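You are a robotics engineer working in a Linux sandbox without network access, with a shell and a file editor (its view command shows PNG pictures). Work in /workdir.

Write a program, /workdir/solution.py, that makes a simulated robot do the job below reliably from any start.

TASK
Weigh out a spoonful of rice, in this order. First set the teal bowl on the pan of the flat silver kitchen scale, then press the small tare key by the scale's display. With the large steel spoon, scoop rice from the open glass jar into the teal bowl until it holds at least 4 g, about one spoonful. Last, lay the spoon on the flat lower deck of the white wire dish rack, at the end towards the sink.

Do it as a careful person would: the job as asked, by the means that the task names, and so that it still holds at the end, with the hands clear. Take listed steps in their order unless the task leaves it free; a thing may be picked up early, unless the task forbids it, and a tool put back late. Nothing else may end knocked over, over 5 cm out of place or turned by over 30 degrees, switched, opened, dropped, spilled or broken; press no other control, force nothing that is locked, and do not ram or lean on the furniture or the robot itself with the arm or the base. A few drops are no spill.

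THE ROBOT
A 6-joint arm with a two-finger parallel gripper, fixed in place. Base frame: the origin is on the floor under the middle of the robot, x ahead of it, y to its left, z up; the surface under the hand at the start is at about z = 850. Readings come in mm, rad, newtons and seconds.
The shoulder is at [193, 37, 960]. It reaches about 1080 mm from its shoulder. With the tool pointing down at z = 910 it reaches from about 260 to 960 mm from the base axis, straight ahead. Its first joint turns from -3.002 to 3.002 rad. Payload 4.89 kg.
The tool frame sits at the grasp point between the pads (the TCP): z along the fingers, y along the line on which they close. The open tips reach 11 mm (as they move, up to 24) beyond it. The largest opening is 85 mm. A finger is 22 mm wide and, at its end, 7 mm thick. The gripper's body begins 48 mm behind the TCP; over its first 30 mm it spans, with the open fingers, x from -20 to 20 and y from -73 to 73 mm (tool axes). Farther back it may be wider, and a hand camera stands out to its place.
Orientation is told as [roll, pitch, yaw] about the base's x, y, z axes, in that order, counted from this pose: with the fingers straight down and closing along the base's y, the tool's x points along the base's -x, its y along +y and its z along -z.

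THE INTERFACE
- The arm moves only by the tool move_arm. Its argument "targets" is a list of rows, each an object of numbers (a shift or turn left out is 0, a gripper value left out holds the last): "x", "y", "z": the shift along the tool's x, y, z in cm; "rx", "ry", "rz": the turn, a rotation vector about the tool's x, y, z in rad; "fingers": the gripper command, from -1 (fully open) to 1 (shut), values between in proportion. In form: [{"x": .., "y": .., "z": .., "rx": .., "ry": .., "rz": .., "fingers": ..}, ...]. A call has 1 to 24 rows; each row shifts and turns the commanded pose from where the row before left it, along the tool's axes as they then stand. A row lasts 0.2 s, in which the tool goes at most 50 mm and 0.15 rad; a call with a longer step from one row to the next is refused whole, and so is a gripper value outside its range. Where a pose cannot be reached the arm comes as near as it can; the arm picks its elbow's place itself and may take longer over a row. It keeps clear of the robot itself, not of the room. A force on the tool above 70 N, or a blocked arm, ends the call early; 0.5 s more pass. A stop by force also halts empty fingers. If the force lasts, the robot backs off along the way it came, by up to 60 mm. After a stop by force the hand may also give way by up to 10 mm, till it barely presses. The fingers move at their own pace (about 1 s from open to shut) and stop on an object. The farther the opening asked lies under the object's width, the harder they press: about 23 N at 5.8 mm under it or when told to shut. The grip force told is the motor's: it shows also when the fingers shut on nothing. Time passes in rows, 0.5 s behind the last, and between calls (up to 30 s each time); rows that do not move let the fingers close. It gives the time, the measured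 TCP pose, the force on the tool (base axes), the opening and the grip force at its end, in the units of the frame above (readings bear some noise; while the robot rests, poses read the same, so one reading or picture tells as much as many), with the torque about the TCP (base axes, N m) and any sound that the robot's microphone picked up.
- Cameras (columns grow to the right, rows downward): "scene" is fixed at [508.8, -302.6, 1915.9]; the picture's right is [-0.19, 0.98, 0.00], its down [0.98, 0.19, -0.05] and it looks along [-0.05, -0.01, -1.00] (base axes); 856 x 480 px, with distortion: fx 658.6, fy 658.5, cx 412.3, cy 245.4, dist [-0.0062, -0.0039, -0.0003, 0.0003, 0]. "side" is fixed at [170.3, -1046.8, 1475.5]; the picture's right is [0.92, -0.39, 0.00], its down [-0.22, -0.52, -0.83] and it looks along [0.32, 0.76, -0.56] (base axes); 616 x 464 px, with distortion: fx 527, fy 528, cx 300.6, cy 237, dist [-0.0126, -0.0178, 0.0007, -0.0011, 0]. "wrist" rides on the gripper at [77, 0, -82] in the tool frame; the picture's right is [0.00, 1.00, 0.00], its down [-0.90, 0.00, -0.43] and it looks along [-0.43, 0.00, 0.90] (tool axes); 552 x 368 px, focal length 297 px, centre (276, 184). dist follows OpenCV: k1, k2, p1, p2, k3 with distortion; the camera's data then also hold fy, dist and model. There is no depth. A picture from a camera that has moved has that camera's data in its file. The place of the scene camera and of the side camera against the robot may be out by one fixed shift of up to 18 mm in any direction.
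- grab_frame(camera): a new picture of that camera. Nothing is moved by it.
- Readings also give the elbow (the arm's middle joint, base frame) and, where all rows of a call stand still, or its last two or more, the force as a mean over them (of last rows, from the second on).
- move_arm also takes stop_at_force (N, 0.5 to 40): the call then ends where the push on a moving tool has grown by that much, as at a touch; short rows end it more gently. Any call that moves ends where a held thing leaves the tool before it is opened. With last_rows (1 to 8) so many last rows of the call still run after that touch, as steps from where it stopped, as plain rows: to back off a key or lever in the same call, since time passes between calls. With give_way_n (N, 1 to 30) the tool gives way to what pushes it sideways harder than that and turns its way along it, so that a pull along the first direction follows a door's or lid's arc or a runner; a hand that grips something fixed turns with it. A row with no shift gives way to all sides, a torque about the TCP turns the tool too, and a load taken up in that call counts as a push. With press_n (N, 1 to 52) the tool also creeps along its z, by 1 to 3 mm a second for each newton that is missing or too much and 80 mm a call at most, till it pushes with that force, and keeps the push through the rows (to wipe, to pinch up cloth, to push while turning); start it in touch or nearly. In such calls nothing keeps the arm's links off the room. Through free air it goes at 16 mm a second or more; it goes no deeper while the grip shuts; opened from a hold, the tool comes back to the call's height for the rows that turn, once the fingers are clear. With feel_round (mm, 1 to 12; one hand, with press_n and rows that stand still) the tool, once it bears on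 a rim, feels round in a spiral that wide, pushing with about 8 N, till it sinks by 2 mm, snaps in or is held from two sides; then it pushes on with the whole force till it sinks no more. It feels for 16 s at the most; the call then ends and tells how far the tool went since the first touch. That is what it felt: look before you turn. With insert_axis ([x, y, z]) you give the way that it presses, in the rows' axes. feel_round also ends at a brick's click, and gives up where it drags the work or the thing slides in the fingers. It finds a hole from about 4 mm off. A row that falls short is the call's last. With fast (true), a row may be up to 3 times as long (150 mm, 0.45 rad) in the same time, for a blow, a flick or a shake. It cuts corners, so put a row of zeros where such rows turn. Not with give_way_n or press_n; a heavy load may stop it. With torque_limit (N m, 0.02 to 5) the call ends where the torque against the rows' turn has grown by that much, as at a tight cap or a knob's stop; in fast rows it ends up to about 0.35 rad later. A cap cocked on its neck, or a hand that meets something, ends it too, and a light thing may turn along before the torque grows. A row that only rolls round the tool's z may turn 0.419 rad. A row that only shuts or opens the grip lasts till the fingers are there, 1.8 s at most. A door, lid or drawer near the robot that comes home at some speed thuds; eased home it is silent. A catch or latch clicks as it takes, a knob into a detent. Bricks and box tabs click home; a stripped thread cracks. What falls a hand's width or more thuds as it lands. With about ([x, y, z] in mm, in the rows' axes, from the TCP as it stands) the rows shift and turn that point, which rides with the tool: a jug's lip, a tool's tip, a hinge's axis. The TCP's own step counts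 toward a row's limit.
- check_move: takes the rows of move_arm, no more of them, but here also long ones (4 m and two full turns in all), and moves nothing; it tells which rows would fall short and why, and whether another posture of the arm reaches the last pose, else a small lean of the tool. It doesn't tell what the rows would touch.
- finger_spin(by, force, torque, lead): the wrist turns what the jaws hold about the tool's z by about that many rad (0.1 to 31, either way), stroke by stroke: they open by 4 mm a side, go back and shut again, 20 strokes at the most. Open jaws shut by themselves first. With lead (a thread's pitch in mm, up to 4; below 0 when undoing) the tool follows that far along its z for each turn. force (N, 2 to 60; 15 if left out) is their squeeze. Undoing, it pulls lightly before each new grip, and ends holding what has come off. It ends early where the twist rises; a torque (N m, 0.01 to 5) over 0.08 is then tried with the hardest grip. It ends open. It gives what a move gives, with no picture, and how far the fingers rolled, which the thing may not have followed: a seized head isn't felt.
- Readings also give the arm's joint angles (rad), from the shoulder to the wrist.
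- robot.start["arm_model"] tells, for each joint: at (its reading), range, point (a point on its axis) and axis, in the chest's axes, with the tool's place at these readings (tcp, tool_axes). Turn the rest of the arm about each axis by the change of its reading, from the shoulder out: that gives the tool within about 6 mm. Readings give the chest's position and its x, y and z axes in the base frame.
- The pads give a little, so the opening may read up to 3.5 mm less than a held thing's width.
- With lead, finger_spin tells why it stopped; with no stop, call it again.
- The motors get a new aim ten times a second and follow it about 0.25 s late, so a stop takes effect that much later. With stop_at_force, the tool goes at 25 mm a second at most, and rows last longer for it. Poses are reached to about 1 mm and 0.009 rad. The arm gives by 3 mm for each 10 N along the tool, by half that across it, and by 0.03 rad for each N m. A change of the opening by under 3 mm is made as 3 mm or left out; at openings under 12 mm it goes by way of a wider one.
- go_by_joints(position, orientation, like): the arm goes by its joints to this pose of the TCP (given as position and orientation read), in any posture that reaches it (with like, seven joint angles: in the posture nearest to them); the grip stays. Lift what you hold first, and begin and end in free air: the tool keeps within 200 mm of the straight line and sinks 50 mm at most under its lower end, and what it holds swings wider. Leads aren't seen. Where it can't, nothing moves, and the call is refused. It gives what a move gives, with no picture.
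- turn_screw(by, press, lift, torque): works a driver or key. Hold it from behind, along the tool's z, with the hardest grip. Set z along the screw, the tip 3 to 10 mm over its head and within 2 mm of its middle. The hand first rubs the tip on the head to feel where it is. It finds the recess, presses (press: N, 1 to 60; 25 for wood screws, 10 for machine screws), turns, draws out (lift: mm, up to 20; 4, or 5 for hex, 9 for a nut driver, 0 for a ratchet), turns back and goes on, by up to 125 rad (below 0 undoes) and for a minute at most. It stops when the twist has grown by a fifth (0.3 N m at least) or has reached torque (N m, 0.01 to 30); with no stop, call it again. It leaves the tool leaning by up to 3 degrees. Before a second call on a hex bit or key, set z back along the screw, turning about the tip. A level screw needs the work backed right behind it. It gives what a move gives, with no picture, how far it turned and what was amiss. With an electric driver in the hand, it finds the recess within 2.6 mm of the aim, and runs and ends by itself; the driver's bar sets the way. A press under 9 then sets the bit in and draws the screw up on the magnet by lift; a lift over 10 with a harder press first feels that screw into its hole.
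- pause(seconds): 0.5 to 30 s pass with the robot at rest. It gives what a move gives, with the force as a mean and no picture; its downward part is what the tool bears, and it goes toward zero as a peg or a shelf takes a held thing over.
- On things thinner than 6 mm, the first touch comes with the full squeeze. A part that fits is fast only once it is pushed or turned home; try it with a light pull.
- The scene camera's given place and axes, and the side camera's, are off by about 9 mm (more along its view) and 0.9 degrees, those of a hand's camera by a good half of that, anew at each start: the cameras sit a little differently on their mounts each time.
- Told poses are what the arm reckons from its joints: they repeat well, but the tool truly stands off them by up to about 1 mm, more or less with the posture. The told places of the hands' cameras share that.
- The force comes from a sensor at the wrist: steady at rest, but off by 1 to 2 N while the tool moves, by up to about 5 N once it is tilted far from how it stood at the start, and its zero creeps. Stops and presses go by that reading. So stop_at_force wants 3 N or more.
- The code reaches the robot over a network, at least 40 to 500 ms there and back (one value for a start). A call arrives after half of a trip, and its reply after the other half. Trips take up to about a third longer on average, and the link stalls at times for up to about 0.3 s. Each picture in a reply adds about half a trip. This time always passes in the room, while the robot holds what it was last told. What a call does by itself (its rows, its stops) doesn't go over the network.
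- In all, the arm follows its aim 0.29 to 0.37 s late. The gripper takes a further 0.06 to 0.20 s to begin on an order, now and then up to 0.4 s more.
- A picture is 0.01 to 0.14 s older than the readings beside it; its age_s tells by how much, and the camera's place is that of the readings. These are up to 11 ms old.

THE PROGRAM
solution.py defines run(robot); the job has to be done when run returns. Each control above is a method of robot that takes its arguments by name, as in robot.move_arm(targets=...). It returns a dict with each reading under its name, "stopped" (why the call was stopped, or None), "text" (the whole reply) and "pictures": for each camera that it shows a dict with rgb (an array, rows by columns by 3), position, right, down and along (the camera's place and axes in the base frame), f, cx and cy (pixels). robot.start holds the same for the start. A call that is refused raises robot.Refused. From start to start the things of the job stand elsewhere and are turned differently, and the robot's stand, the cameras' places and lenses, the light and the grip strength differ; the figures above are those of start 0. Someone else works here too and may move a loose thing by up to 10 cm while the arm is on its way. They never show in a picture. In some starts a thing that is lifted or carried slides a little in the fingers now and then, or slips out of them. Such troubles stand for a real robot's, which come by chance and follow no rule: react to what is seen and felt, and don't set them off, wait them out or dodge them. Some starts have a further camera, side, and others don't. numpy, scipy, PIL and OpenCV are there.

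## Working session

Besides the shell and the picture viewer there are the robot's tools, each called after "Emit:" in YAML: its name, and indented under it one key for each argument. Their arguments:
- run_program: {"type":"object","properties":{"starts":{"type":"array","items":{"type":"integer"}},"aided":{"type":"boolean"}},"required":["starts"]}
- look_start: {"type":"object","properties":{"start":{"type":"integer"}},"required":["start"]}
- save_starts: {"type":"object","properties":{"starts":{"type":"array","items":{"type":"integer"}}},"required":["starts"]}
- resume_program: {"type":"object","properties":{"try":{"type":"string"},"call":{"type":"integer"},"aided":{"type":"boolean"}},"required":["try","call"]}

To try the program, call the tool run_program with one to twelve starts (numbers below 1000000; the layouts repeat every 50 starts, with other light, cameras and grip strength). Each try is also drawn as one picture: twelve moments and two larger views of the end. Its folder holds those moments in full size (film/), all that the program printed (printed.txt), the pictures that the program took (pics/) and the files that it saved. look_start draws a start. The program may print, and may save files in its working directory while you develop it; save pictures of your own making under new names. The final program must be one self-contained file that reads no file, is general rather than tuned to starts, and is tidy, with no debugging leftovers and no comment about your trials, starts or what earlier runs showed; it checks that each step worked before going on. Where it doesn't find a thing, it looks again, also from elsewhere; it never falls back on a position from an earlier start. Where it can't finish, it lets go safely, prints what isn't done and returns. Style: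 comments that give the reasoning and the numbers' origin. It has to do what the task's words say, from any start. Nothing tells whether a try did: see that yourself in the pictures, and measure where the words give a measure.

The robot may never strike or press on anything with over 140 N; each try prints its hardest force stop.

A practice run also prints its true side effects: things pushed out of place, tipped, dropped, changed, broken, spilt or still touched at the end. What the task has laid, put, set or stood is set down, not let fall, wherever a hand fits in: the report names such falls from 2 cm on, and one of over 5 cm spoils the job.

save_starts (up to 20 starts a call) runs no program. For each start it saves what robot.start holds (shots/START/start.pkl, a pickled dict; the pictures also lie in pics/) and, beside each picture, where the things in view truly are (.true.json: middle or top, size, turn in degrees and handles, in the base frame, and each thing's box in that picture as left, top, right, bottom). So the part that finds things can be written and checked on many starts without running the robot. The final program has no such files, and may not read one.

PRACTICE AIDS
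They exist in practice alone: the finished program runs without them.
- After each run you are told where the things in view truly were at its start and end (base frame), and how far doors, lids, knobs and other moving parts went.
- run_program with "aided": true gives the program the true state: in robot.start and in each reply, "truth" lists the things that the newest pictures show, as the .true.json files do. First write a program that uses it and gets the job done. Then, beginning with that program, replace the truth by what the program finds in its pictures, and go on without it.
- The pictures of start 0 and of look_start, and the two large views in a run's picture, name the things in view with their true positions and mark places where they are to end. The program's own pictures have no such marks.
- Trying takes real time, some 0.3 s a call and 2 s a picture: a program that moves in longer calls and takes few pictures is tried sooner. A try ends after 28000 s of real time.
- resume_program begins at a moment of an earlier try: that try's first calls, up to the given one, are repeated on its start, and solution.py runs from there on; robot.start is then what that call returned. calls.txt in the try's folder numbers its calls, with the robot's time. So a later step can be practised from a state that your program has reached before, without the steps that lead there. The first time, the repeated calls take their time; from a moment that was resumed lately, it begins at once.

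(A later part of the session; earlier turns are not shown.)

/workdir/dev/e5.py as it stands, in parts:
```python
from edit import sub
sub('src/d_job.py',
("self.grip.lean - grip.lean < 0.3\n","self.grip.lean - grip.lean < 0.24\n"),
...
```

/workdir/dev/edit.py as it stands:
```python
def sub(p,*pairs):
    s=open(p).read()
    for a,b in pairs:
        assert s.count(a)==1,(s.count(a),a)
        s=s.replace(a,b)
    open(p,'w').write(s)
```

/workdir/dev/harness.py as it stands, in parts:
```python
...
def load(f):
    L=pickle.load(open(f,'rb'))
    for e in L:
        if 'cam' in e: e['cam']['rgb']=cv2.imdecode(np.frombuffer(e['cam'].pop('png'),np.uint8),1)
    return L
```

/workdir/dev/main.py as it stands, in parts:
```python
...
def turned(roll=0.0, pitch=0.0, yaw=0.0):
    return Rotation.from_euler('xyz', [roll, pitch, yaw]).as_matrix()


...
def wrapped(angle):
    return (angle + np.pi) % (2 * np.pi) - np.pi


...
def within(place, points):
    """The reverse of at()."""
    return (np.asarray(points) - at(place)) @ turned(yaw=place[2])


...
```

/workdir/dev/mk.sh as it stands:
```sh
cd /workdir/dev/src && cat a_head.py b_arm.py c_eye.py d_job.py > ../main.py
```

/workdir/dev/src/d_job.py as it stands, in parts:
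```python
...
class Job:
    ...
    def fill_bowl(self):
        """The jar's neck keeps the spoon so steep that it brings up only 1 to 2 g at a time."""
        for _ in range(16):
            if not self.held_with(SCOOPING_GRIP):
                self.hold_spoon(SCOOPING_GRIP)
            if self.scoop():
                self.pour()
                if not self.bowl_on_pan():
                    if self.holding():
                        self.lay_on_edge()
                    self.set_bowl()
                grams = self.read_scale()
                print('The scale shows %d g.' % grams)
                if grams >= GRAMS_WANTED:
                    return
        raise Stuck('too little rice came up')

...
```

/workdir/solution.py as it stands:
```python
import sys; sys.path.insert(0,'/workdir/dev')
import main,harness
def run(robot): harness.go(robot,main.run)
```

```bash
cd /workdir/dev; cp main.py ../solution.py; cp main.py main_057.py; cat > t2.py <<'E'
import sys,glob,pickle,numpy as np,itertools
from main import *
for k in (172,173,187,181):
    L=pickle.load(open('../runs/057_start%d/log.pkl'%k,'rb')); T=L[-1]['truth']; rack=np.r_[T['dish rack']['top'][:2],np.radians(T['dish rack']['yaw']+90)]
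    print(k,' '.join('%s:%d'%(t[-1][:5],len(list(g))) for t,g in itertools.groupby(L,lambda e:e['tag'].split('/')[:2]) if t[0] in('fill_bowl','rack_spoon')))
    o=[]
    for i,e in enumerate(L[:-1]):
        if e['tag'].startswith('fill_bowl/scoop') and L[i+1]['tag'].startswith('fill_bowl/pour'):
            s=e['truth']['spoon']; pl=np.r_[T['rice jar']['centre'][:2],np.radians(s['yaw'])]
            o.append('%s t%d h%d'%(within(pl,s['centre']).round().astype(int).tolist(),s['tilt'],round(np.degrees(wrapped(pl[2]-rack[2])))))
        if e['stopped'] if 'stopped' in e else 0:
            if 'scoop' in e['tag'] or 'pour' in e['tag']: o.append('STOP '+e['tag'][10:]+' '+e['stopped'][:60])
    print('   ',*o,sep=' | ')
E
python3 t2.py; cat fin.py
```

```text
172 hold_:30 scoop:7 pour:4 read_:2 scoop:9 pour:4 read_:2 hold_:33 scoop:7 pour:6 read_:2 scoop:9 pour:9 read_:2 hold_:19 scoop:9 pour:4 read_:2 scoop:7 pour:4 read_:2 scoop:7 pour:4 read_:2 hold_:19 trave:1 seate:1 lay_s:5 look:1 rise:1
    | [-69, -1, 194] t5 h-90 | [-71, -2, 195] t5 h-91 | [-72, -1, 191] t9 h-90 | [-73, 0, 196] t6 h-90 | [-72, 0, 196] t4 h-90 | [-70, 0, 195] t4 h-90 | [-71, 0, 195] t5 h-90
173 hold_:30 scoop:9 pour:6 read_:2 scoop:7 pour:4 read_:2 scoop:9 pour:6 read_:2 hold_:47 scoop:9 pour:4 read_:2 scoop:7 pour:4 read_:2 scoop:7 pour:6 read_:2 hold_:21 scoop:7 pour:4 read_:2 scoop:9 pour:6 read_:2 hold_:19 trave:1 seate:1 lay_s:5 look:1 rise:1
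    | [-72, -1, 195] t6 h-90 | [-74, -1, 196] t5 h-90 | [-72, -1, 195] t6 h-90 | [-73, 1, 195] t5 h-89 | [-71, -1, 196] t5 h-90 | [-72, 1, 192] t10 h-89 | [-71, -2, 195] t5 h-90 | [-74, -1, 195] t5 h-90
187 hold_:30 scoop:7 pour:4 read_:2 scoop:9 pour:4 read_:2 scoop:7 pour:6 read_:2 hold_:19 scoop:7 pour:6 read_:2 scoop:7 pour:4 read_:2 scoop:7 pour:4 read_:2 scoop:9 pour:4 read_:2 scoop:9 pour:4 read_:2 scoop:4 hold_:19 scoop:7 pour:4 read_:2 hold_:19 trave:1 seate:1 lay_s:5 look:1 rise:1
    | [-72, 1, 196] t5 h-90 | [-69, -2, 195] t5 h-91 | [-72, -1, 196] t5 h-91 | [-72, 0, 197] t3 h-90 | [-72, 1, 197] t3 h-90 | [-72, -2, 197] t3 h-91 | [-72, -2, 197] t4 h-91 | [-72, 0, 197] t4 h-90 | [-72, 0, 197] t3 h-90
181 hold_:30 scoop:7 pour:4 read_:2 scoop:7 pour:4 read_:2 scoop:7 pour:4 read_:2 hold_:19 trave:1 seate:1 lay_s:5 look:1 rise:1
    | [-71, 0, 196] t3 h-90 | [-71, 1, 197] t3 h-89 | [-71, 2, 197] t3 h-89
import sys,glob,json,numpy as np,cv2
from main import *
def cam(f):
    j=json.load(open(f)); j['rgb']=cv2.imread(f[:-4]+'png')[...,::-1].copy(); return j
tiles=[]
for d in sorted(glob.glob('../runs/'+sys.argv[1])):
    fs=sorted(glob.glob(d+'/pics/*_wrist.json'))
    for f in fs[::-1]:
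        j=json.load(open(f))
        if j['along'][2]<-0.995 and abs(j['position'][2]-1208)<15: break
    im=cv2.imread(f[:-4]+'png')[40:300,170:430]; im=cv2.resize(im,(390,390),interpolation=cv2.INTER_CUBIC)
    cv2.putText(im,d[-7:],(4,18),0,0.6,(0,255,255),2); tiles.append(im)
while len(tiles)%4: tiles.append(tiles[0]*0)
cv2.imwrite('m1.png',np.vstack([np.hstack(tiles[i:i+4]) for i in range(0,len(tiles),4)]))
```

```bash
cd /workdir/dev; python3 - <<'E'
from edit import sub
sub('src/d_job.py',
('''brings up only 1 to 2 g at a time."""
        for _ in range(16):''','''brings up only 0.5 to 2 g at a time."""
        for _ in range(24):'''))
E
grep -n "roll=" src/*.py | cut -c1-160; grep -n "dip, roll\|roll, dip" src/*.py | cut -c1-160
```

```text
src/a_head.py:85:def turned(roll=0.0, pitch=0.0, yaw=0.0):
src/a_head.py:149:def spoon_pose(grip, point, goal, heading, dip=0.0, roll=0.0):
src/a_head.py:155:def lying_pose(grip, place, height=0.0, dip=0.0, roll=0.0, swing=0.0):
src/c_eye.py:311:    on_edge = turned(roll=np.pi / 2)    # this makes the pads' plane that of the trials
src/a_head.py:152:    return pose_with(turned(roll, dip, heading) @ axes.T, origin + axes @ point, goal)
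src/a_head.py:157:    return spoon_pose(grip, (grip.along, 0, 0), at(place, grip.along, 0, height), place[2] + swing, dip, roll)
```

```bash
cd /workdir/dev; python3 - <<'E'
from edit import sub
sub('src/a_head.py',
("heading, dip=0.0, roll=0.0):","heading, dip=0.0):"),
("dip=0.0, roll=0.0, swing=0.0):","dip=0.0, swing=0.0):"),
("turned(roll, dip, heading)","turned(0, dip, heading)"),
("place[2] + swing, dip, roll)","place[2] + swing, dip)"))
E
sh mk.sh; diff main_057.py main.py; grep -n "lying_pose(\|spoon_pose(" main.py | cut -c1-150; python3 fake.py "[0,1]" "range(2)" 2>&1 | tail -4 | cut -c1-100; cp main.py ../solution.py; cp main.py main_058.py; grep -n "open(\|pickle\|truth\|sys\.\|sleep" ../solution.py
```

```text
149c149
< def spoon_pose(grip, point, goal, heading, dip=0.0, roll=0.0):
---
> def spoon_pose(grip, point, goal, heading, dip=0.0):
152c152
<     return pose_with(turned(roll, dip, heading) @ axes.T, origin + axes @ point, goal)
---
>     return pose_with(turned(0, dip, heading) @ axes.T, origin + axes @ point, goal)
155c155
< def lying_pose(grip, place, height=0.0, dip=0.0, roll=0.0, swing=0.0):
---
> def lying_pose(grip, place, height=0.0, dip=0.0, swing=0.0):
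157c157
<     return spoon_pose(grip, (grip.along, 0, 0), at(place, grip.along, 0, height), place[2] + swing, dip, roll)
---
>     return spoon_pose(grip, (grip.along, 0, 0), at(place, grip.along, 0, height), place[2] + swing, dip)
1137,1138c1137,1138
<         """The jar's neck keeps the spoon so steep that it brings up only 1 to 2 g at a time."""
<         for _ in range(16):
---
>         """The jar's neck keeps the spoon so steep that it brings up only 0.5 to 2 g at a time."""
>         for _ in range(24):
149:def spoon_pose(grip, point, goal, heading, dip=0.0):
155:def lying_pose(grip, place, height=0.0, dip=0.0, swing=0.0):
157:    return spoon_pose(grip, (grip.along, 0, 0), at(place, grip.along, 0, height), place[2] + swing, dip)
924:            poses = [lying_pose(SCOOPING_GRIP, place), lying_pose(RACK_GRIP, place)]
926:            poses = [max((lying_pose(grip, place, swing=swing) for swing in (0, 0.15, -0.15)),
955:                arm.move(lying_pose(grip, self.spoon.place), turn=0.1)
1006:        return [lying_pose(grip, np.r_[at(place, inland)[:2], place[2]], height) for inland, height in way]
1017:            turn = (self.arm.unwound(lying_pose(self.grip, np.r_[middle, place[2]])) - self.arm.pose)[5]
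1019:            ways += [[lying_pose(self.grip, stop, 3) for stop in first + stops + [place]]
1022:        if self.arm.move(*way, step=20) if way else self.travel(lying_pose(self.grip, place, 20), step=30):
1023:            self.arm.move(lying_pose(self.grip, place, 0.7), step=10)
1079:        return [spoon_pose(self.grip, LIP, at(frame, lip.ahead, lip.left, lip.height), heading, np.radians(lip.dip))
1160:        down = lying_pose(RACK_GRIP, place, DECK_HEIGHT + 19, dip=0.15)
0 0 None Done. 544 (-3, 'trial/run/tare/touch') {'miss scale': 1, 'miss spoon': 1, 'miss jar': 1, 't
1 0 None Done. 379 (-3, 'trial/run/tare/touch') {'miss scale': 1, 'miss spoon': 1, 'take': 4}
0 1 (np.str_('spoon'), array([-97., 350.])) Done. 401 (-3, 'trial/run/tare/touch') {'miss scale': 1,
1 1 (np.str_('jar'), array([-36., 182.])) Done. 340 (-3, 'trial/run/tare/touch') {'miss scale': 1, '
```

Emit:
run_program:
  starts: [40,41,42,43,44,45,46,47,48,49]

```text
start 40: the program ran to its end; ended at 361 s after 178 calls; force stops 0; side effects: none; picture: runs/058_start40/film.png
truly, at the start (base frame, mm): bowl middle [624.0, -200.0, 880.0], turned -130.0 degrees; kitchen scale pan top [149.0, -597.0, 868.0], turned -142.0 degrees; kitchen scale tare button middle [41.0, -549.0, 869.0], slid to -0.0 (shut 0.0, open 2.0); spoon middle [372.0, -334.0, 853.0], turned 145.0 degrees; rice jar middle [321.0, -496.0, 924.0], turned -21.0 degrees; dish rack top [526.0, -674.0, 901.0], turned -142.0 degrees; lid middle [449.0, -476.0, 858.0], turned 128.0 degrees
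truly, at the end (base frame, mm): bowl middle [147.0, -595.0, 898.0], turned -129.0 degrees; kitchen scale pan top [149.0, -597.0, 868.0], turned -142.0 degrees; kitchen scale tare button middle [41.0, -549.0, 869.0], slid to -0.0 (shut 0.0, open 2.0); spoon middle [503.0, -673.0, 905.0], turned -97.0 degrees; rice jar middle [321.0, -496.0, 924.0], turned -21.0 degrees; dish rack top [526.0, -674.0, 901.0], turned -142.0 degrees; cutlery cup middle [607.0, -757.0, 948.0], turned -142.0 degrees; dish rack middle [466.0, -760.0, 988.0], turned -142.0 degrees; lid middle [449.0, -476.0, 858.0], turned 128.0 degrees; drip tray middle [466.0, -760.0, 869.0], turned -142.0 degrees; tap spout middle [854.0, -468.0, 902.0], turned to 0.0 degrees (shut -28.0, open 28.0); kitchen scale middle [138.0, -582.0, 859.0], turned -142.0 degrees; washing-up liquid middle [927.0, -585.0, 963.0], turned -142.0 degrees; kitchen tap middle [911.0, -474.0, 943.0], turned to -0.0 degrees (shut 0.0, open 28.0)
truly, parts that move: kitchen scale tare button slides from 0 (shut) to 2 (open) mm: -0 at the start, -0 to 2 on the way, -0 at the end; hob power key slides from 0 (shut) to 2 (open) mm: -0 at the start, -0 to -0 on the way, -0 at the end; back ring key slides from 0 (shut) to 2 (open) mm: -0 at the start, -0 to -0 on the way, -0 at the end; front ring key slides from 0 (shut) to 2 (open) mm: -0 at the start, -0 to -0 on the way, -0 at the end; hob minus key slides from 0 (shut) to 2 (open) mm: -0 at the start, -0 to -0 on the way, -0 at the end; tap spout turns from -28 (shut) to 28 (open) degrees: 0 at the start, 0 to 0 on the way, 0 at the end; kitchen tap turns from 0 (shut) to 28 (open) degrees: -0 at the start, -0 to -0 on the way, -0 at the end; left sink cupboard door turns from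 0 (shut) to 88 (open) degrees: 0 at the start, 0 to 0 on the way, 0 at the end
The scale shows 0 g.
The scale shows 2 g.
The scale shows 3 g.
The scale shows 4 g.
The scale shows 5 g.
Done.

start 41: the program ran to its end; ended at 464 s after 213 calls; force stops 0; side effects: none; picture: runs/058_start41/film.png
truly, at the start (base frame, mm): bowl middle [609.0, -89.0, 880.0], turned -82.0 degrees; kitchen scale pan top [189.0, -541.0, 868.0], turned -139.0 degrees; kitchen scale tare button middle [79.0, -498.0, 869.0], slid to -0.0 (shut 0.0, open 2.0); spoon middle [356.0, -240.0, 853.0], turned -135.0 degrees; rice jar middle [344.0, -433.0, 924.0], turned 20.0 degrees; dish rack top [569.0, -602.0, 901.0], turned -139.0 degrees; lid middle [483.0, -408.0, 858.0], turned 131.0 degrees
truly, at the end (base frame, mm): bowl middle [189.0, -541.0, 898.0], turned -79.0 degrees; kitchen scale pan top [189.0, -541.0, 868.0], turned -139.0 degrees; kitchen scale tare button middle [79.0, -498.0, 869.0], slid to -0.0 (shut 0.0, open 2.0); spoon middle [550.0, -568.0, 905.0], turned -95.0 degrees; rice jar middle [344.0, -434.0, 924.0], turned 20.0 degrees; dish rack top [569.0, -602.0, 901.0], turned -139.0 degrees; cutlery cup middle [654.0, -681.0, 948.0], turned -139.0 degrees; dish rack middle [513.0, -690.0, 988.0], turned -139.0 degrees; lid middle [483.0, -408.0, 858.0], turned 131.0 degrees; drip tray middle [513.0, -690.0, 869.0], turned -139.0 degrees; tap spout middle [887.0, -381.0, 902.0], turned to 0.0 degrees (shut -28.0, open 28.0); kitchen tap middle [945.0, -386.0, 943.0], turned to -0.0 degrees (shut 0.0, open 28.0); washing-up liquid middle [966.0, -495.0, 963.0], turned -139.0 degrees; kitchen scale middle [177.0, -527.0, 859.0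], turned -139.0 degrees
truly, parts that move: kitchen scale tare button slides from 0 (shut) to 2 (open) mm: -0 at the start, -0 to 2 on the way, -0 at the end; hob power key slides from 0 (shut) to 2 (open) mm: -0 at the start, -0 to -0 on the way, -0 at the end; back ring key slides from 0 (shut) to 2 (open) mm: -0 at the start, -0 to -0 on the way, -0 at the end; front ring key slides from 0 (shut) to 2 (open) mm: -0 at the start, -0 to -0 on the way, -0 at the end; hob minus key slides from 0 (shut) to 2 (open) mm: -0 at the start, -0 to -0 on the way, -0 at the end; tap spout turns from -28 (shut) to 28 (open) degrees: 0 at the start, 0 to 0 on the way, 0 at the end; hob plus key slides from 0 (shut) to 2 (open) mm: -0 at the start, -0 to -0 on the way, -0 at the end; left sink cupboard door turns from 0 (shut) to 88 (open) degrees: 0 at the start, 0 to 0 on the way, 0 at the end
The scale shows 0 g.
The scale shows 2 g.
The scale shows 3 g.
The scale shows 5 g.
The spoon slipped out with the hand 181 mm high.
Done.

start 42: the program ran to its end; ended at 318 s after 158 calls; force stops 0; side effects: none; picture: runs/058_start42/film.png
truly, at the start (base frame, mm): bowl middle [678.0, -172.0, 880.0], turned 76.0 degrees; kitchen scale pan top [268.0, -601.0, 868.0], turned -136.0 degrees; kitchen scale tare button middle [156.0, -565.0, 869.0], slid to -0.0 (shut 0.0, open 2.0); spoon middle [401.0, -300.0, 853.0], turned -123.0 degrees; rice jar middle [415.0, -461.0, 924.0], turned 148.0 degrees; dish rack top [652.0, -638.0, 901.0], turned -136.0 degrees; kitchen scale middle [255.0, -588.0, 859.0], turned -136.0 degrees; hob power key middle [154.0, -696.0, 856.0], slid to -0.0 (shut 0.0, open 2.0); back ring key middle [115.0, -734.0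, 856.0], slid to -0.0 (shut 0.0, open 2.0); front ring key middle [75.0, -773.0, 856.0], slid to -0.0 (shut 0.0, open 2.0); hob minus key middle [36.0, -811.0, 856.0], slid to -0.0 (shut 0.0, open 2.0); hob plus key middle [-3.0, -850.0, 856.0], slid to -0.0 (shut 0.0, open 2.0)
truly, at the end (base frame, mm): bowl middle [269.0, -600.0, 898.0], turned 78.0 degrees; kitchen scale pan top [268.0, -601.0, 868.0], turned -136.0 degrees; kitchen scale tare button middle [156.0, -565.0, 869.0], slid to -0.0 (shut 0.0, open 2.0); spoon middle [633.0, -639.0, 905.0], turned -91.0 degrees; rice jar middle [415.0, -461.0, 924.0], turned 148.0 degrees; dish rack top [652.0, -638.0, 901.0], turned -136.0 degrees; cutlery cup middle [741.0, -712.0, 948.0], turned -136.0 degrees; dish rack middle [601.0, -730.0, 988.0], turned -136.0 degrees; lid middle [554.0, -450.0, 858.0], turned 134.0 degrees; drip tray middle [601.0, -730.0, 869.0], turned -136.0 degrees; tap spout middle [956.0, -399.0, 902.0], turned to 0.0 degrees (shut -28.0, open 28.0); washing-up liquid middle [1041.0, -507.0, 963.0], turned -136.0 degrees; kitchen scale middle [255.0, -588.0, 859.0], turned -136.0 degrees; kitchen tap middle [1014.0, -399.0, 943.0], turned to -0.0 degrees (shut 0.0, open 28.0)
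truly, parts that move: kitchen scale tare button slides from 0 (shut) to 2 (open) mm: -0 at the start, -0 to 1.3 on the way, -0 at the end; hob power key slides from 0 (shut) to 2 (open) mm: -0 at the start, -0 to -0 on the way, -0 at the end; back ring key slides from 0 (shut) to 2 (open) mm: -0 at the start, -0 to -0 on the way, -0 at the end; front ring key slides from 0 (shut) to 2 (open) mm: -0 at the start, -0 to -0 on the way, -0 at the end; hob minus key slides from 0 (shut) to 2 (open) mm: -0 at the start, -0 to -0 on the way, -0 at the end; hob plus key slides from 0 (shut) to 2 (open) mm: -0 at the start, -0 to -0 on the way, -0 at the end; tap spout turns from -28 (shut) to 28 (open) degrees: 0 at the start, 0 to 0 on the way, 0 at the end; kitchen tap turns from 0 (shut) to 28 (open) degrees: -0 at the start, -0 to -0 on the way, -0 at the end
The scale shows 0 g.
The scale shows 3 g.
The scale shows 4 g.
The scale shows 5 g.
Done.

start 43: the program ran to its end; ended at 459 s after 236 calls; force stops 0; side effects: none; picture: runs/058_start43/film.png
truly, at the start (base frame, mm): bowl middle [609.0, -105.0, 880.0], turned 48.0 degrees; kitchen scale pan top [214.0, -530.0, 868.0], turned -140.0 degrees; kitchen scale tare button middle [105.0, -485.0, 869.0], slid to -0.0 (shut 0.0, open 2.0); spoon middle [427.0, -223.0, 853.0], turned -140.0 degrees; rice jar middle [320.0, -413.0, 924.0], turned -33.0 degrees; dish rack top [593.0, -597.0, 901.0], turned -140.0 degrees
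truly, at the end (base frame, mm): bowl middle [214.0, -530.0, 898.0], turned 50.0 degrees; kitchen scale pan top [214.0, -530.0, 868.0], turned -140.0 degrees; kitchen scale tare button middle [105.0, -485.0, 869.0], slid to -0.0 (shut 0.0, open 2.0); spoon middle [572.0, -599.0, 905.0], turned -96.0 degrees; rice jar middle [320.0, -413.0, 924.0], turned -33.0 degrees; dish rack top [593.0, -597.0, 901.0], turned -140.0 degrees; cutlery cup middle [676.0, -677.0, 948.0], turned -140.0 degrees; dish rack middle [536.0, -684.0, 988.0], turned -140.0 degrees; lid middle [510.0, -401.0, 858.0], turned 130.0 degrees; drip tray middle [536.0, -684.0, 869.0], turned -140.0 degrees; tap spout middle [915.0, -381.0, 902.0], turned to 0.0 degrees (shut -28.0, open 28.0); kitchen scale middle [202.0, -516.0, 859.0], turned -140.0 degrees; washing-up liquid middle [992.0, -496.0, 963.0], turned -140.0 degrees; kitchen tap middle [973.0, -386.0, 943.0], turned to -0.0 degrees (shut 0.0, open 28.0)
truly, parts that move: kitchen scale tare button slides from 0 (shut) to 2 (open) mm: -0 at the start, -0 to 1.4 on the way, -0 at the end; hob power key slides from 0 (shut) to 2 (open) mm: -0 at the start, -0 to -0 on the way, -0 at the end; back ring key slides from 0 (shut) to 2 (open) mm: -0 at the start, -0 to -0 on the way, -0 at the end; front ring key slides from 0 (shut) to 2 (open) mm: -0 at the start, -0 to -0 on the way, -0 at the end; hob minus key slides from 0 (shut) to 2 (open) mm: -0 at the start, -0 to -0 on the way, -0 at the end; tap spout turns from -28 (shut) to 28 (open) degrees: 0 at the start, 0 to 0 on the way, 0 at the end; left sink cupboard door turns from 0 (shut) to 88 (open) degrees: 0 at the start, 0 to 0 on the way, 0 at the end; hob plus key slides from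 0 (shut) to 2 (open) mm: -0 at the start, -0 to -0 on the way, -0 at the end
The scale shows 0 g.
The scale shows 0 g.
The scale shows 2 g.
The scale shows 4 g.
The scale shows 4 g.
The scale shows 6 g.
Done.

start 44: the program ran to its end; ended at 428 s after 232 calls; force stops 0; side effects: spoon on the floor; picture: runs/058_start44/film.png
truly, at the start (base frame, mm): bowl middle [727.0, -171.0, 880.0], turned -52.0 degrees; kitchen scale pan top [251.0, -562.0, 868.0], turned -139.0 degrees; kitchen scale tare button middle [141.0, -519.0, 869.0], slid to -0.0 (shut 0.0, open 2.0); spoon middle [460.0, -253.0, 853.0], turned -139.0 degrees; rice jar middle [387.0, -437.0, 924.0], turned 7.0 degrees; dish rack top [631.0, -624.0, 901.0], turned -139.0 degrees
truly, at the end (base frame, mm): bowl middle [253.0, -561.0, 898.0], turned -50.0 degrees; kitchen scale pan top [251.0, -562.0, 868.0], turned -139.0 degrees; kitchen scale tare button middle [141.0, -519.0, 869.0], slid to -0.0 (shut 0.0, open 2.0); spoon middle [496.0, 163.0, 3.0], turned 144.0 degrees; rice jar middle [387.0, -437.0, 924.0], turned 7.0 degrees; dish rack top [631.0, -624.0, 901.0], turned -139.0 degrees; lid middle [546.0, -429.0, 858.0], turned 131.0 degrees; kitchen scale middle [239.0, -548.0, 859.0], turned -139.0 degrees; dish rack middle [575.0, -712.0, 988.0], turned -139.0 degrees
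truly, parts that move: kitchen scale tare button slides from 0 (shut) to 2 (open) mm: -0 at the start, -0 to 2 on the way, -0 at the end; hob power key slides from 0 (shut) to 2 (open) mm: -0 at the start, -0 to -0 on the way, -0 at the end; back ring key slides from 0 (shut) to 2 (open) mm: -0 at the start, -0 to -0 on the way, -0 at the end; front ring key slides from 0 (shut) to 2 (open) mm: -0 at the start, -0 to -0 on the way, -0 at the end; hob minus key slides from 0 (shut) to 2 (open) mm: -0 at the start, -0 to -0 on the way, -0 at the end; tap spout turns from -28 (shut) to 28 (open) degrees: 0 at the start, 0 to 0 on the way, 0 at the end; kitchen tap turns from 0 (shut) to 28 (open) degrees: -0 at the start, -0 to -0 on the way, -0 at the end; hob plus key slides from 0 (shut) to 2 (open) mm: -0 at the start, -0 to -0 on the way, -0 at the end
The spoon slipped out with the hand 39 mm high.
The scale shows 0 g.
The scale shows 0 g.
The spoon slipped out with the hand 168 mm high.
Not done: scooping the rice, laying the spoon in the rack (the spoon is nowhere in sight).

start 45: the program ran to its end; ended at 295 s after 144 calls; force stops 0; side effects: none; picture: runs/058_start45/film.png
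truly, at the start (base frame, mm): bowl middle [651.0, -205.0, 880.0], turned -159.0 degrees; kitchen scale pan top [155.0, -608.0, 868.0], turned -142.0 degrees; kitchen scale tare button middle [47.0, -560.0, 869.0], slid to -0.0 (shut 0.0, open 2.0); spoon middle [379.0, -339.0, 853.0], turned -13.0 degrees; rice jar middle [305.0, -473.0, 924.0], turned 43.0 degrees; dish rack top [532.0, -686.0, 901.0], turned -142.0 degrees; lid middle [455.0, -488.0, 858.0], turned 128.0 degrees
truly, at the end (base frame, mm): bowl middle [156.0, -608.0, 898.0], turned -156.0 degrees; kitchen scale pan top [155.0, -608.0, 868.0], turned -142.0 degrees; kitchen scale tare button middle [47.0, -560.0, 869.0], slid to -0.0 (shut 0.0, open 2.0); spoon middle [510.0, -686.0, 905.0], turned -98.0 degrees; rice jar middle [305.0, -473.0, 924.0], turned 43.0 degrees; dish rack top [532.0, -686.0, 901.0], turned -142.0 degrees; cutlery cup middle [612.0, -769.0, 948.0], turned -142.0 degrees; dish rack middle [472.0, -772.0, 988.0], turned -142.0 degrees; lid middle [455.0, -488.0, 858.0], turned 128.0 degrees; drip tray middle [472.0, -772.0, 869.0], turned -142.0 degrees; tap spout middle [860.0, -481.0, 902.0], turned to 0.0 degrees (shut -28.0, open 28.0); kitchen scale middle [144.0, -594.0, 859.0], turned -142.0 degrees; washing-up liquid middle [933.0, -598.0, 963.0], turned -142.0 degrees; kitchen tap middle [918.0, -488.0, 943.0], turned to -0.0 degrees (shut 0.0, open 28.0)
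truly, parts that move: kitchen scale tare button slides from 0 (shut) to 2 (open) mm: -0 at the start, -0 to 1.5 on the way, -0 at the end; hob power key slides from 0 (shut) to 2 (open) mm: -0 at the start, -0 to -0 on the way, -0 at the end; back ring key slides from 0 (shut) to 2 (open) mm: -0 at the start, -0 to -0 on the way, -0 at the end; front ring key slides from 0 (shut) to 2 (open) mm: -0 at the start, -0 to -0 on the way, -0 at the end; hob minus key slides from 0 (shut) to 2 (open) mm: -0 at the start, -0 to -0 on the way, -0 at the end; tap spout turns from -28 (shut) to 28 (open) degrees: 0 at the start, 0 to 0 on the way, 0 at the end; kitchen tap turns from 0 (shut) to 28 (open) degrees: -0 at the start, -0 to -0 on the way, -0 at the end; left sink cupboard door turns from 0 (shut) to 88 (open) degrees: 0 at the start, 0 to 0 on the way, 0 at the end
The scale shows 2 g.
The scale shows 4 g.
The scale shows 5 g.
Done.

start 46: the program ran to its end; ended at 448 s after 233 calls; force stops 0; side effects: none; picture: runs/058_start46/film.png
truly, at the start (base frame, mm): bowl middle [640.0, -143.0, 880.0], turned -122.0 degrees; kitchen scale pan top [297.0, -561.0, 868.0], turned -131.0 degrees; kitchen scale tare button middle [182.0, -534.0, 869.0], slid to -0.0 (shut 0.0, open 2.0); spoon middle [362.0, -315.0, 853.0], turned 42.0 degrees; rice jar middle [445.0, -441.0, 924.0], turned -101.0 degrees; dish rack top [682.0, -569.0, 901.0], turned -131.0 degrees; kitchen scale middle [283.0, -549.0, 859.0], turned -131.0 degrees; hob power key middle [190.0, -665.0, 856.0], slid to -0.0 (shut 0.0, open 2.0); back ring key middle [154.0, -706.0, 856.0], slid to -0.0 (shut 0.0, open 2.0)
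truly, at the end (base frame, mm): bowl middle [299.0, -560.0, 898.0], turned -119.0 degrees; kitchen scale pan top [297.0, -561.0, 868.0], turned -131.0 degrees; kitchen scale tare button middle [182.0, -534.0, 869.0], slid to -0.0 (shut 0.0, open 2.0); spoon middle [662.0, -538.0, 905.0], turned -86.0 degrees; rice jar middle [446.0, -441.0, 924.0], turned -101.0 degrees; dish rack top [682.0, -569.0, 901.0], turned -131.0 degrees; cutlery cup middle [777.0, -635.0, 948.0], turned -131.0 degrees; lid middle [570.0, -388.0, 858.0], turned 139.0 degrees; dish rack middle [639.0, -664.0, 988.0], turned -131.0 degrees; drip tray middle [639.0, -664.0, 869.0], turned -131.0 degrees; tap spout middle [967.0, -306.0, 902.0], turned to 0.0 degrees (shut -28.0, open 28.0); kitchen tap middle [1025.0, -302.0, 943.0], turned to -0.0 degrees (shut 0.0, open 28.0); washing-up liquid middle [1061.0, -408.0, 963.0], turned -131.0 degrees; kitchen scale middle [283.0, -549.0, 859.0], turned -131.0 degrees
truly, parts that move: kitchen scale tare button slides from 0 (shut) to 2 (open) mm: -0 at the start, -0 to 1.5 on the way, -0 at the end; hob power key slides from 0 (shut) to 2 (open) mm: -0 at the start, -0 to -0 on the way, -0 at the end; back ring key slides from 0 (shut) to 2 (open) mm: -0 at the start, -0 to -0 on the way, -0 at the end; front ring key slides from 0 (shut) to 2 (open) mm: -0 at the start, -0 to -0 on the way, -0 at the end; hob minus key slides from 0 (shut) to 2 (open) mm: -0 at the start, -0 to -0 on the way, -0 at the end; tap spout turns from -28 (shut) to 28 (open) degrees: 0 at the start, 0 to 0 on the way, 0 at the end; kitchen tap turns from 0 (shut) to 28 (open) degrees: -0 at the start, -0 to -0 on the way, -0 at the end; hob plus key slides from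 0 (shut) to 2 (open) mm: -0 at the start, -0 to -0 on the way, -0 at the end
The spoon slipped out with the hand 29 mm high.
The spoon slipped out with the hand 30 mm high.
The scale shows 0 g.
The scale shows 0 g.
The scale shows 2 g.
The scale shows 3 g.
The scale shows 4 g.
The scale shows 5 g.
The spoon slipped out with the hand 212 mm high.
Done.

start 47: the program ran to its end; ended at 348 s after 178 calls; force stops 0; side effects: none; picture: runs/058_start47/film.png
truly, at the start (base frame, mm): bowl middle [676.0, -138.0, 880.0], turned 24.0 degrees; kitchen scale pan top [302.0, -576.0, 868.0], turned -132.0 degrees; kitchen scale tare button middle [188.0, -548.0, 869.0], slid to -0.0 (shut 0.0, open 2.0); spoon middle [469.0, -242.0, 853.0], turned -132.0 degrees; rice jar middle [384.0, -425.0, 924.0], turned 137.0 degrees; dish rack top [688.0, -587.0, 901.0], turned -132.0 degrees
truly, at the end (base frame, mm): bowl middle [304.0, -576.0, 898.0], turned 24.0 degrees; kitchen scale pan top [302.0, -576.0, 868.0], turned -132.0 degrees; kitchen scale tare button middle [188.0, -548.0, 869.0], slid to -0.0 (shut 0.0, open 2.0); spoon middle [664.0, -542.0, 905.0], turned -87.0 degrees; rice jar middle [384.0, -425.0, 924.0], turned 137.0 degrees; dish rack top [688.0, -587.0, 901.0], turned -132.0 degrees; cutlery cup middle [782.0, -654.0, 948.0], turned -132.0 degrees; dish rack middle [644.0, -681.0, 988.0], turned -132.0 degrees; lid middle [577.0, -405.0, 858.0], turned 138.0 degrees; drip tray middle [644.0, -681.0, 869.0], turned -132.0 degrees; tap spout middle [975.0, -327.0, 902.0], turned to 0.0 degrees (shut -28.0, open 28.0); kitchen tap middle [1032.0, -323.0, 943.0], turned to -0.0 degrees (shut 0.0, open 28.0); washing-up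 liquid middle [1067.0, -429.0, 963.0], turned -132.0 degrees; kitchen scale middle [289.0, -564.0, 859.0], turned -132.0 degrees
truly, parts that move: kitchen scale tare button slides from 0 (shut) to 2 (open) mm: -0 at the start, -0 to 2 on the way, -0 at the end; hob power key slides from 0 (shut) to 2 (open) mm: -0 at the start, -0 to -0 on the way, -0 at the end; back ring key slides from 0 (shut) to 2 (open) mm: -0 at the start, -0 to -0 on the way, -0 at the end; front ring key slides from 0 (shut) to 2 (open) mm: -0 at the start, -0 to -0 on the way, -0 at the end; hob minus key slides from 0 (shut) to 2 (open) mm: -0 at the start, -0 to -0 on the way, -0 at the end; tap spout turns from -28 (shut) to 28 (open) degrees: 0 at the start, 0 to 0 on the way, 0 at the end; kitchen tap turns from 0 (shut) to 28 (open) degrees: -0 at the start, -0 to -0 on the way, -0 at the end; hob plus key slides from 0 (shut) to 2 (open) mm: -0 at the start, -0 to -0 on the way, -0 at the end
The scale shows 2 g.
The scale shows 2 g.
The scale shows 3 g.
The scale shows 5 g.
The spoon slipped out with the hand 205 mm high.
Done.

start 48: the program ran to its end; ended at 425 s after 173 calls; force stops 0; side effects: none; picture: runs/058_start48/film.png
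truly, at the start (base frame, mm): bowl middle [616.0, -159.0, 880.0], turned 112.0 degrees; kitchen scale pan top [239.0, -584.0, 868.0], turned -134.0 degrees; kitchen scale tare button middle [126.0, -551.0, 869.0], slid to -0.0 (shut 0.0, open 2.0); spoon middle [355.0, -305.0, 853.0], turned 18.0 degrees; rice jar middle [371.0, -479.0, 924.0], turned 113.0 degrees; dish rack top [623.0, -612.0, 901.0], turned -134.0 degrees; lid middle [521.0, -426.0, 858.0], turned 136.0 degrees; kitchen scale middle [226.0, -571.0, 859.0], turned -134.0 degrees
truly, at the end (base frame, mm): bowl middle [241.0, -583.0, 898.0], turned 111.0 degrees; kitchen scale pan top [239.0, -584.0, 868.0], turned -134.0 degrees; kitchen scale tare button middle [126.0, -551.0, 869.0], slid to -0.0 (shut 0.0, open 2.0); spoon middle [602.0, -613.0, 905.0], turned -90.0 degrees; rice jar middle [371.0, -479.0, 924.0], turned 113.0 degrees; dish rack top [623.0, -612.0, 901.0], turned -134.0 degrees; cutlery cup middle [714.0, -683.0, 948.0], turned -134.0 degrees; dish rack middle [575.0, -704.0, 988.0], turned -134.0 degrees; lid middle [521.0, -426.0, 858.0], turned 136.0 degrees; drip tray middle [575.0, -704.0, 869.0], turned -134.0 degrees; tap spout middle [921.0, -365.0, 902.0], turned to 0.0 degrees (shut -28.0, open 28.0); washing-up liquid middle [1010.0, -471.0, 963.0], turned -134.0 degrees; kitchen scale middle [226.0, -571.0, 859.0], turned -134.0 degrees; kitchen tap middle [979.0, -364.0, 943.0], turned to -0.0 degrees (shut 0.0, open 28.0)
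truly, parts that move: kitchen scale tare button slides from 0 (shut) to 2 (open) mm: -0 at the start, -0 to 1.1 on the way, -0 at the end; hob power key slides from 0 (shut) to 2 (open) mm: -0 at the start, -0 to -0 on the way, -0 at the end; back ring key slides from 0 (shut) to 2 (open) mm: -0 at the start, -0 to -0 on the way, -0 at the end; front ring key slides from 0 (shut) to 2 (open) mm: -0 at the start, -0 to -0 on the way, -0 at the end; hob minus key slides from 0 (shut) to 2 (open) mm: -0 at the start, -0 to -0 on the way, -0 at the end; tap spout turns from -28 (shut) to 28 (open) degrees: 0 at the start, 0 to 0 on the way, 0 at the end; kitchen tap turns from 0 (shut) to 28 (open) degrees: -0 at the start, -0 to -0 on the way, -0 at the end; cutlery drawer slides from 0 (shut) to 350 (open) mm: 0 at the start, 0 to 0 on the way, 0 at the end
The scale shows 0 g.
The scale shows 2 g.
The scale shows 3 g.
The scale shows 4 g.
The scale shows 5 g.
Done.

start 49: the program ran to its end; ended at 306 s after 154 calls; force stops 0; side effects: none; picture: runs/058_start49/film.png
truly, at the start (base frame, mm): bowl middle [588.0, -150.0, 880.0], turned -77.0 degrees; kitchen scale pan top [196.0, -595.0, 868.0], turned -138.0 degrees; kitchen scale tare button middle [86.0, -554.0, 869.0], slid to -0.0 (shut 0.0, open 2.0); spoon middle [400.0, -282.0, 853.0], turned -138.0 degrees; rice jar middle [351.0, -535.0, 924.0], turned -147.0 degrees; dish rack top [578.0, -651.0, 901.0], turned -138.0 degrees; lid middle [489.0, -458.0, 858.0], turned 132.0 degrees; kitchen scale middle [184.0, -582.0, 859.0], turned -138.0 degrees
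truly, at the end (base frame, mm): bowl middle [195.0, -593.0, 898.0], turned -75.0 degrees; kitchen scale pan top [196.0, -595.0, 868.0], turned -138.0 degrees; kitchen scale tare button middle [86.0, -554.0, 869.0], slid to -0.0 (shut 0.0, open 2.0); spoon middle [556.0, -649.0, 905.0], turned -94.0 degrees; rice jar middle [351.0, -535.0, 924.0], turned -147.0 degrees; dish rack top [578.0, -651.0, 901.0], turned -138.0 degrees; cutlery cup middle [663.0, -728.0, 948.0], turned -138.0 degrees; dish rack middle [523.0, -739.0, 988.0], turned -138.0 degrees; lid middle [489.0, -458.0, 858.0], turned 132.0 degrees; drip tray middle [523.0, -739.0, 869.0], turned -138.0 degrees; tap spout middle [893.0, -426.0, 902.0], turned to 0.0 degrees (shut -28.0, open 28.0); kitchen scale middle [184.0, -582.0, 859.0], turned -138.0 degrees; washing-up liquid middle [973.0, -538.0, 963.0], turned -138.0 degrees; kitchen tap middle [950.0, -429.0, 943.0], turned to -0.0 degrees (shut 0.0, open 28.0)
truly, parts that move: kitchen scale tare button slides from 0 (shut) to 2 (open) mm: -0 at the start, -0 to 1.5 on the way, -0 at the end; hob power key slides from 0 (shut) to 2 (open) mm: -0 at the start, -0 to -0 on the way, -0 at the end; back ring key slides from 0 (shut) to 2 (open) mm: -0 at the start, -0 to -0 on the way, -0 at the end; front ring key slides from 0 (shut) to 2 (open) mm: -0 at the start, -0 to -0 on the way, -0 at the end; hob minus key slides from 0 (shut) to 2 (open) mm: -0 at the start, -0 to -0 on the way, -0 at the end; tap spout turns from -28 (shut) to 28 (open) degrees: 0 at the start, 0 to 0 on the way, 0 at the end; left sink cupboard door turns from 0 (shut) to 88 (open) degrees: 0 at the start, 0 to 0 on the way, 0 at the end; hob plus key slides from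 0 (shut) to 2 (open) mm: -0 at the start, -0 to -0 on the way, -0 at the end
The scale shows 2 g.
The scale shows 2 g.
The scale shows 4 g.
The scale shows 5 g.
Done.
```

```bash
cd /workdir/dev; cmp ../solution.py main_058.py && echo same; python3 fin.py '058_*'; python3 - <<'E'
import cv2,glob,json,numpy as np
rows=[]
for k in (41,46,47):
    fs=sorted(glob.glob('../runs/058_start%d/pics/*wrist.png'%k))[-3:]
    ims=[cv2.imread(f) for f in fs]
    for f,im in zip(fs,ims): cv2.putText(im,'%d %s'%(k,f[-13:-10]),(4,18),0,0.6,(0,255,255),2)
    rows.append(np.hstack(ims))
cv2.imwrite('m2.png',np.vstack(rows))
E
for k in 41 46 47; do tail -n 9 ../runs/058_start$k/calls.txt | tr '\n' ';'; echo; done; tail -n 45 ../runs/058_start44/calls.txt | tr '\n' ';'
```

```text
same
205 450.3 s move_arm;206 450.6 s grab_frame;207 455.4 s move_arm;208 455.7 s grab_frame;209 457.4 s move_arm;210 460.4 s move_arm;211 462.2 s move_arm;212 462.6 s grab_frame;213 464.0 s move_arm;
225 439.0 s move_arm;226 439.0 s grab_frame;227 443.4 s move_arm;228 443.5 s grab_frame;229 444.8 s move_arm;230 446.1 s move_arm;231 447.1 s move_arm;232 447.2 s grab_frame;233 448.2 s move_arm;
170 336.5 s move_arm;171 336.7 s grab_frame;172 341.3 s move_arm;173 341.5 s grab_frame;174 343.0 s move_arm;175 344.7 s move_arm;176 346.1 s move_arm;177 346.3 s grab_frame;178 347.5 s move_arm;
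188 335.5 s move_arm;189 339.9 s move_arm;190 339.9 s grab_frame;191 341.4 s move_arm;192 343.3 s move_arm;193 343.4 s grab_frame;194 344.7 s move_arm;195 346.1 s move_arm;196 347.4 s move_arm;197 349.2 s move_arm;198 351.5 s move_arm;199 355.4 s move_arm;200 357.1 s move_arm;201 362.6 s move_arm;202 368.1 s move_arm;203 370.2 s move_arm;204 371.6 s move_arm;205 373.1 s move_arm;206 375.0 s move_arm;207 378.9 s move_arm;208 379.0 s grab_frame;209 380.9 s move_arm;210 383.2 s move_arm;211 383.3 s grab_frame;212 389.4 s move_arm;213 394.1 s move_arm;214 394.2 s grab_frame;215 394.8 s grab_frame;216 400.5 s move_arm;217 400.6 s grab_frame;218 403.2 s move_arm;219 403.3 s grab_frame;220 406.1 s move_arm;221 406.2 s grab_frame;222 409.0 s move_arm;223 409.1 s grab_frame;224 413.4 s move_arm;225 413.5 s grab_frame;226 417.3 s move_arm;227 417.4 s grab_frame;228 420.5 s move_arm;229 420.6 s grab_frame;230 426.1 s move_arm;231 426.2 s grab_frame;232 427.7 s move_arm;
```

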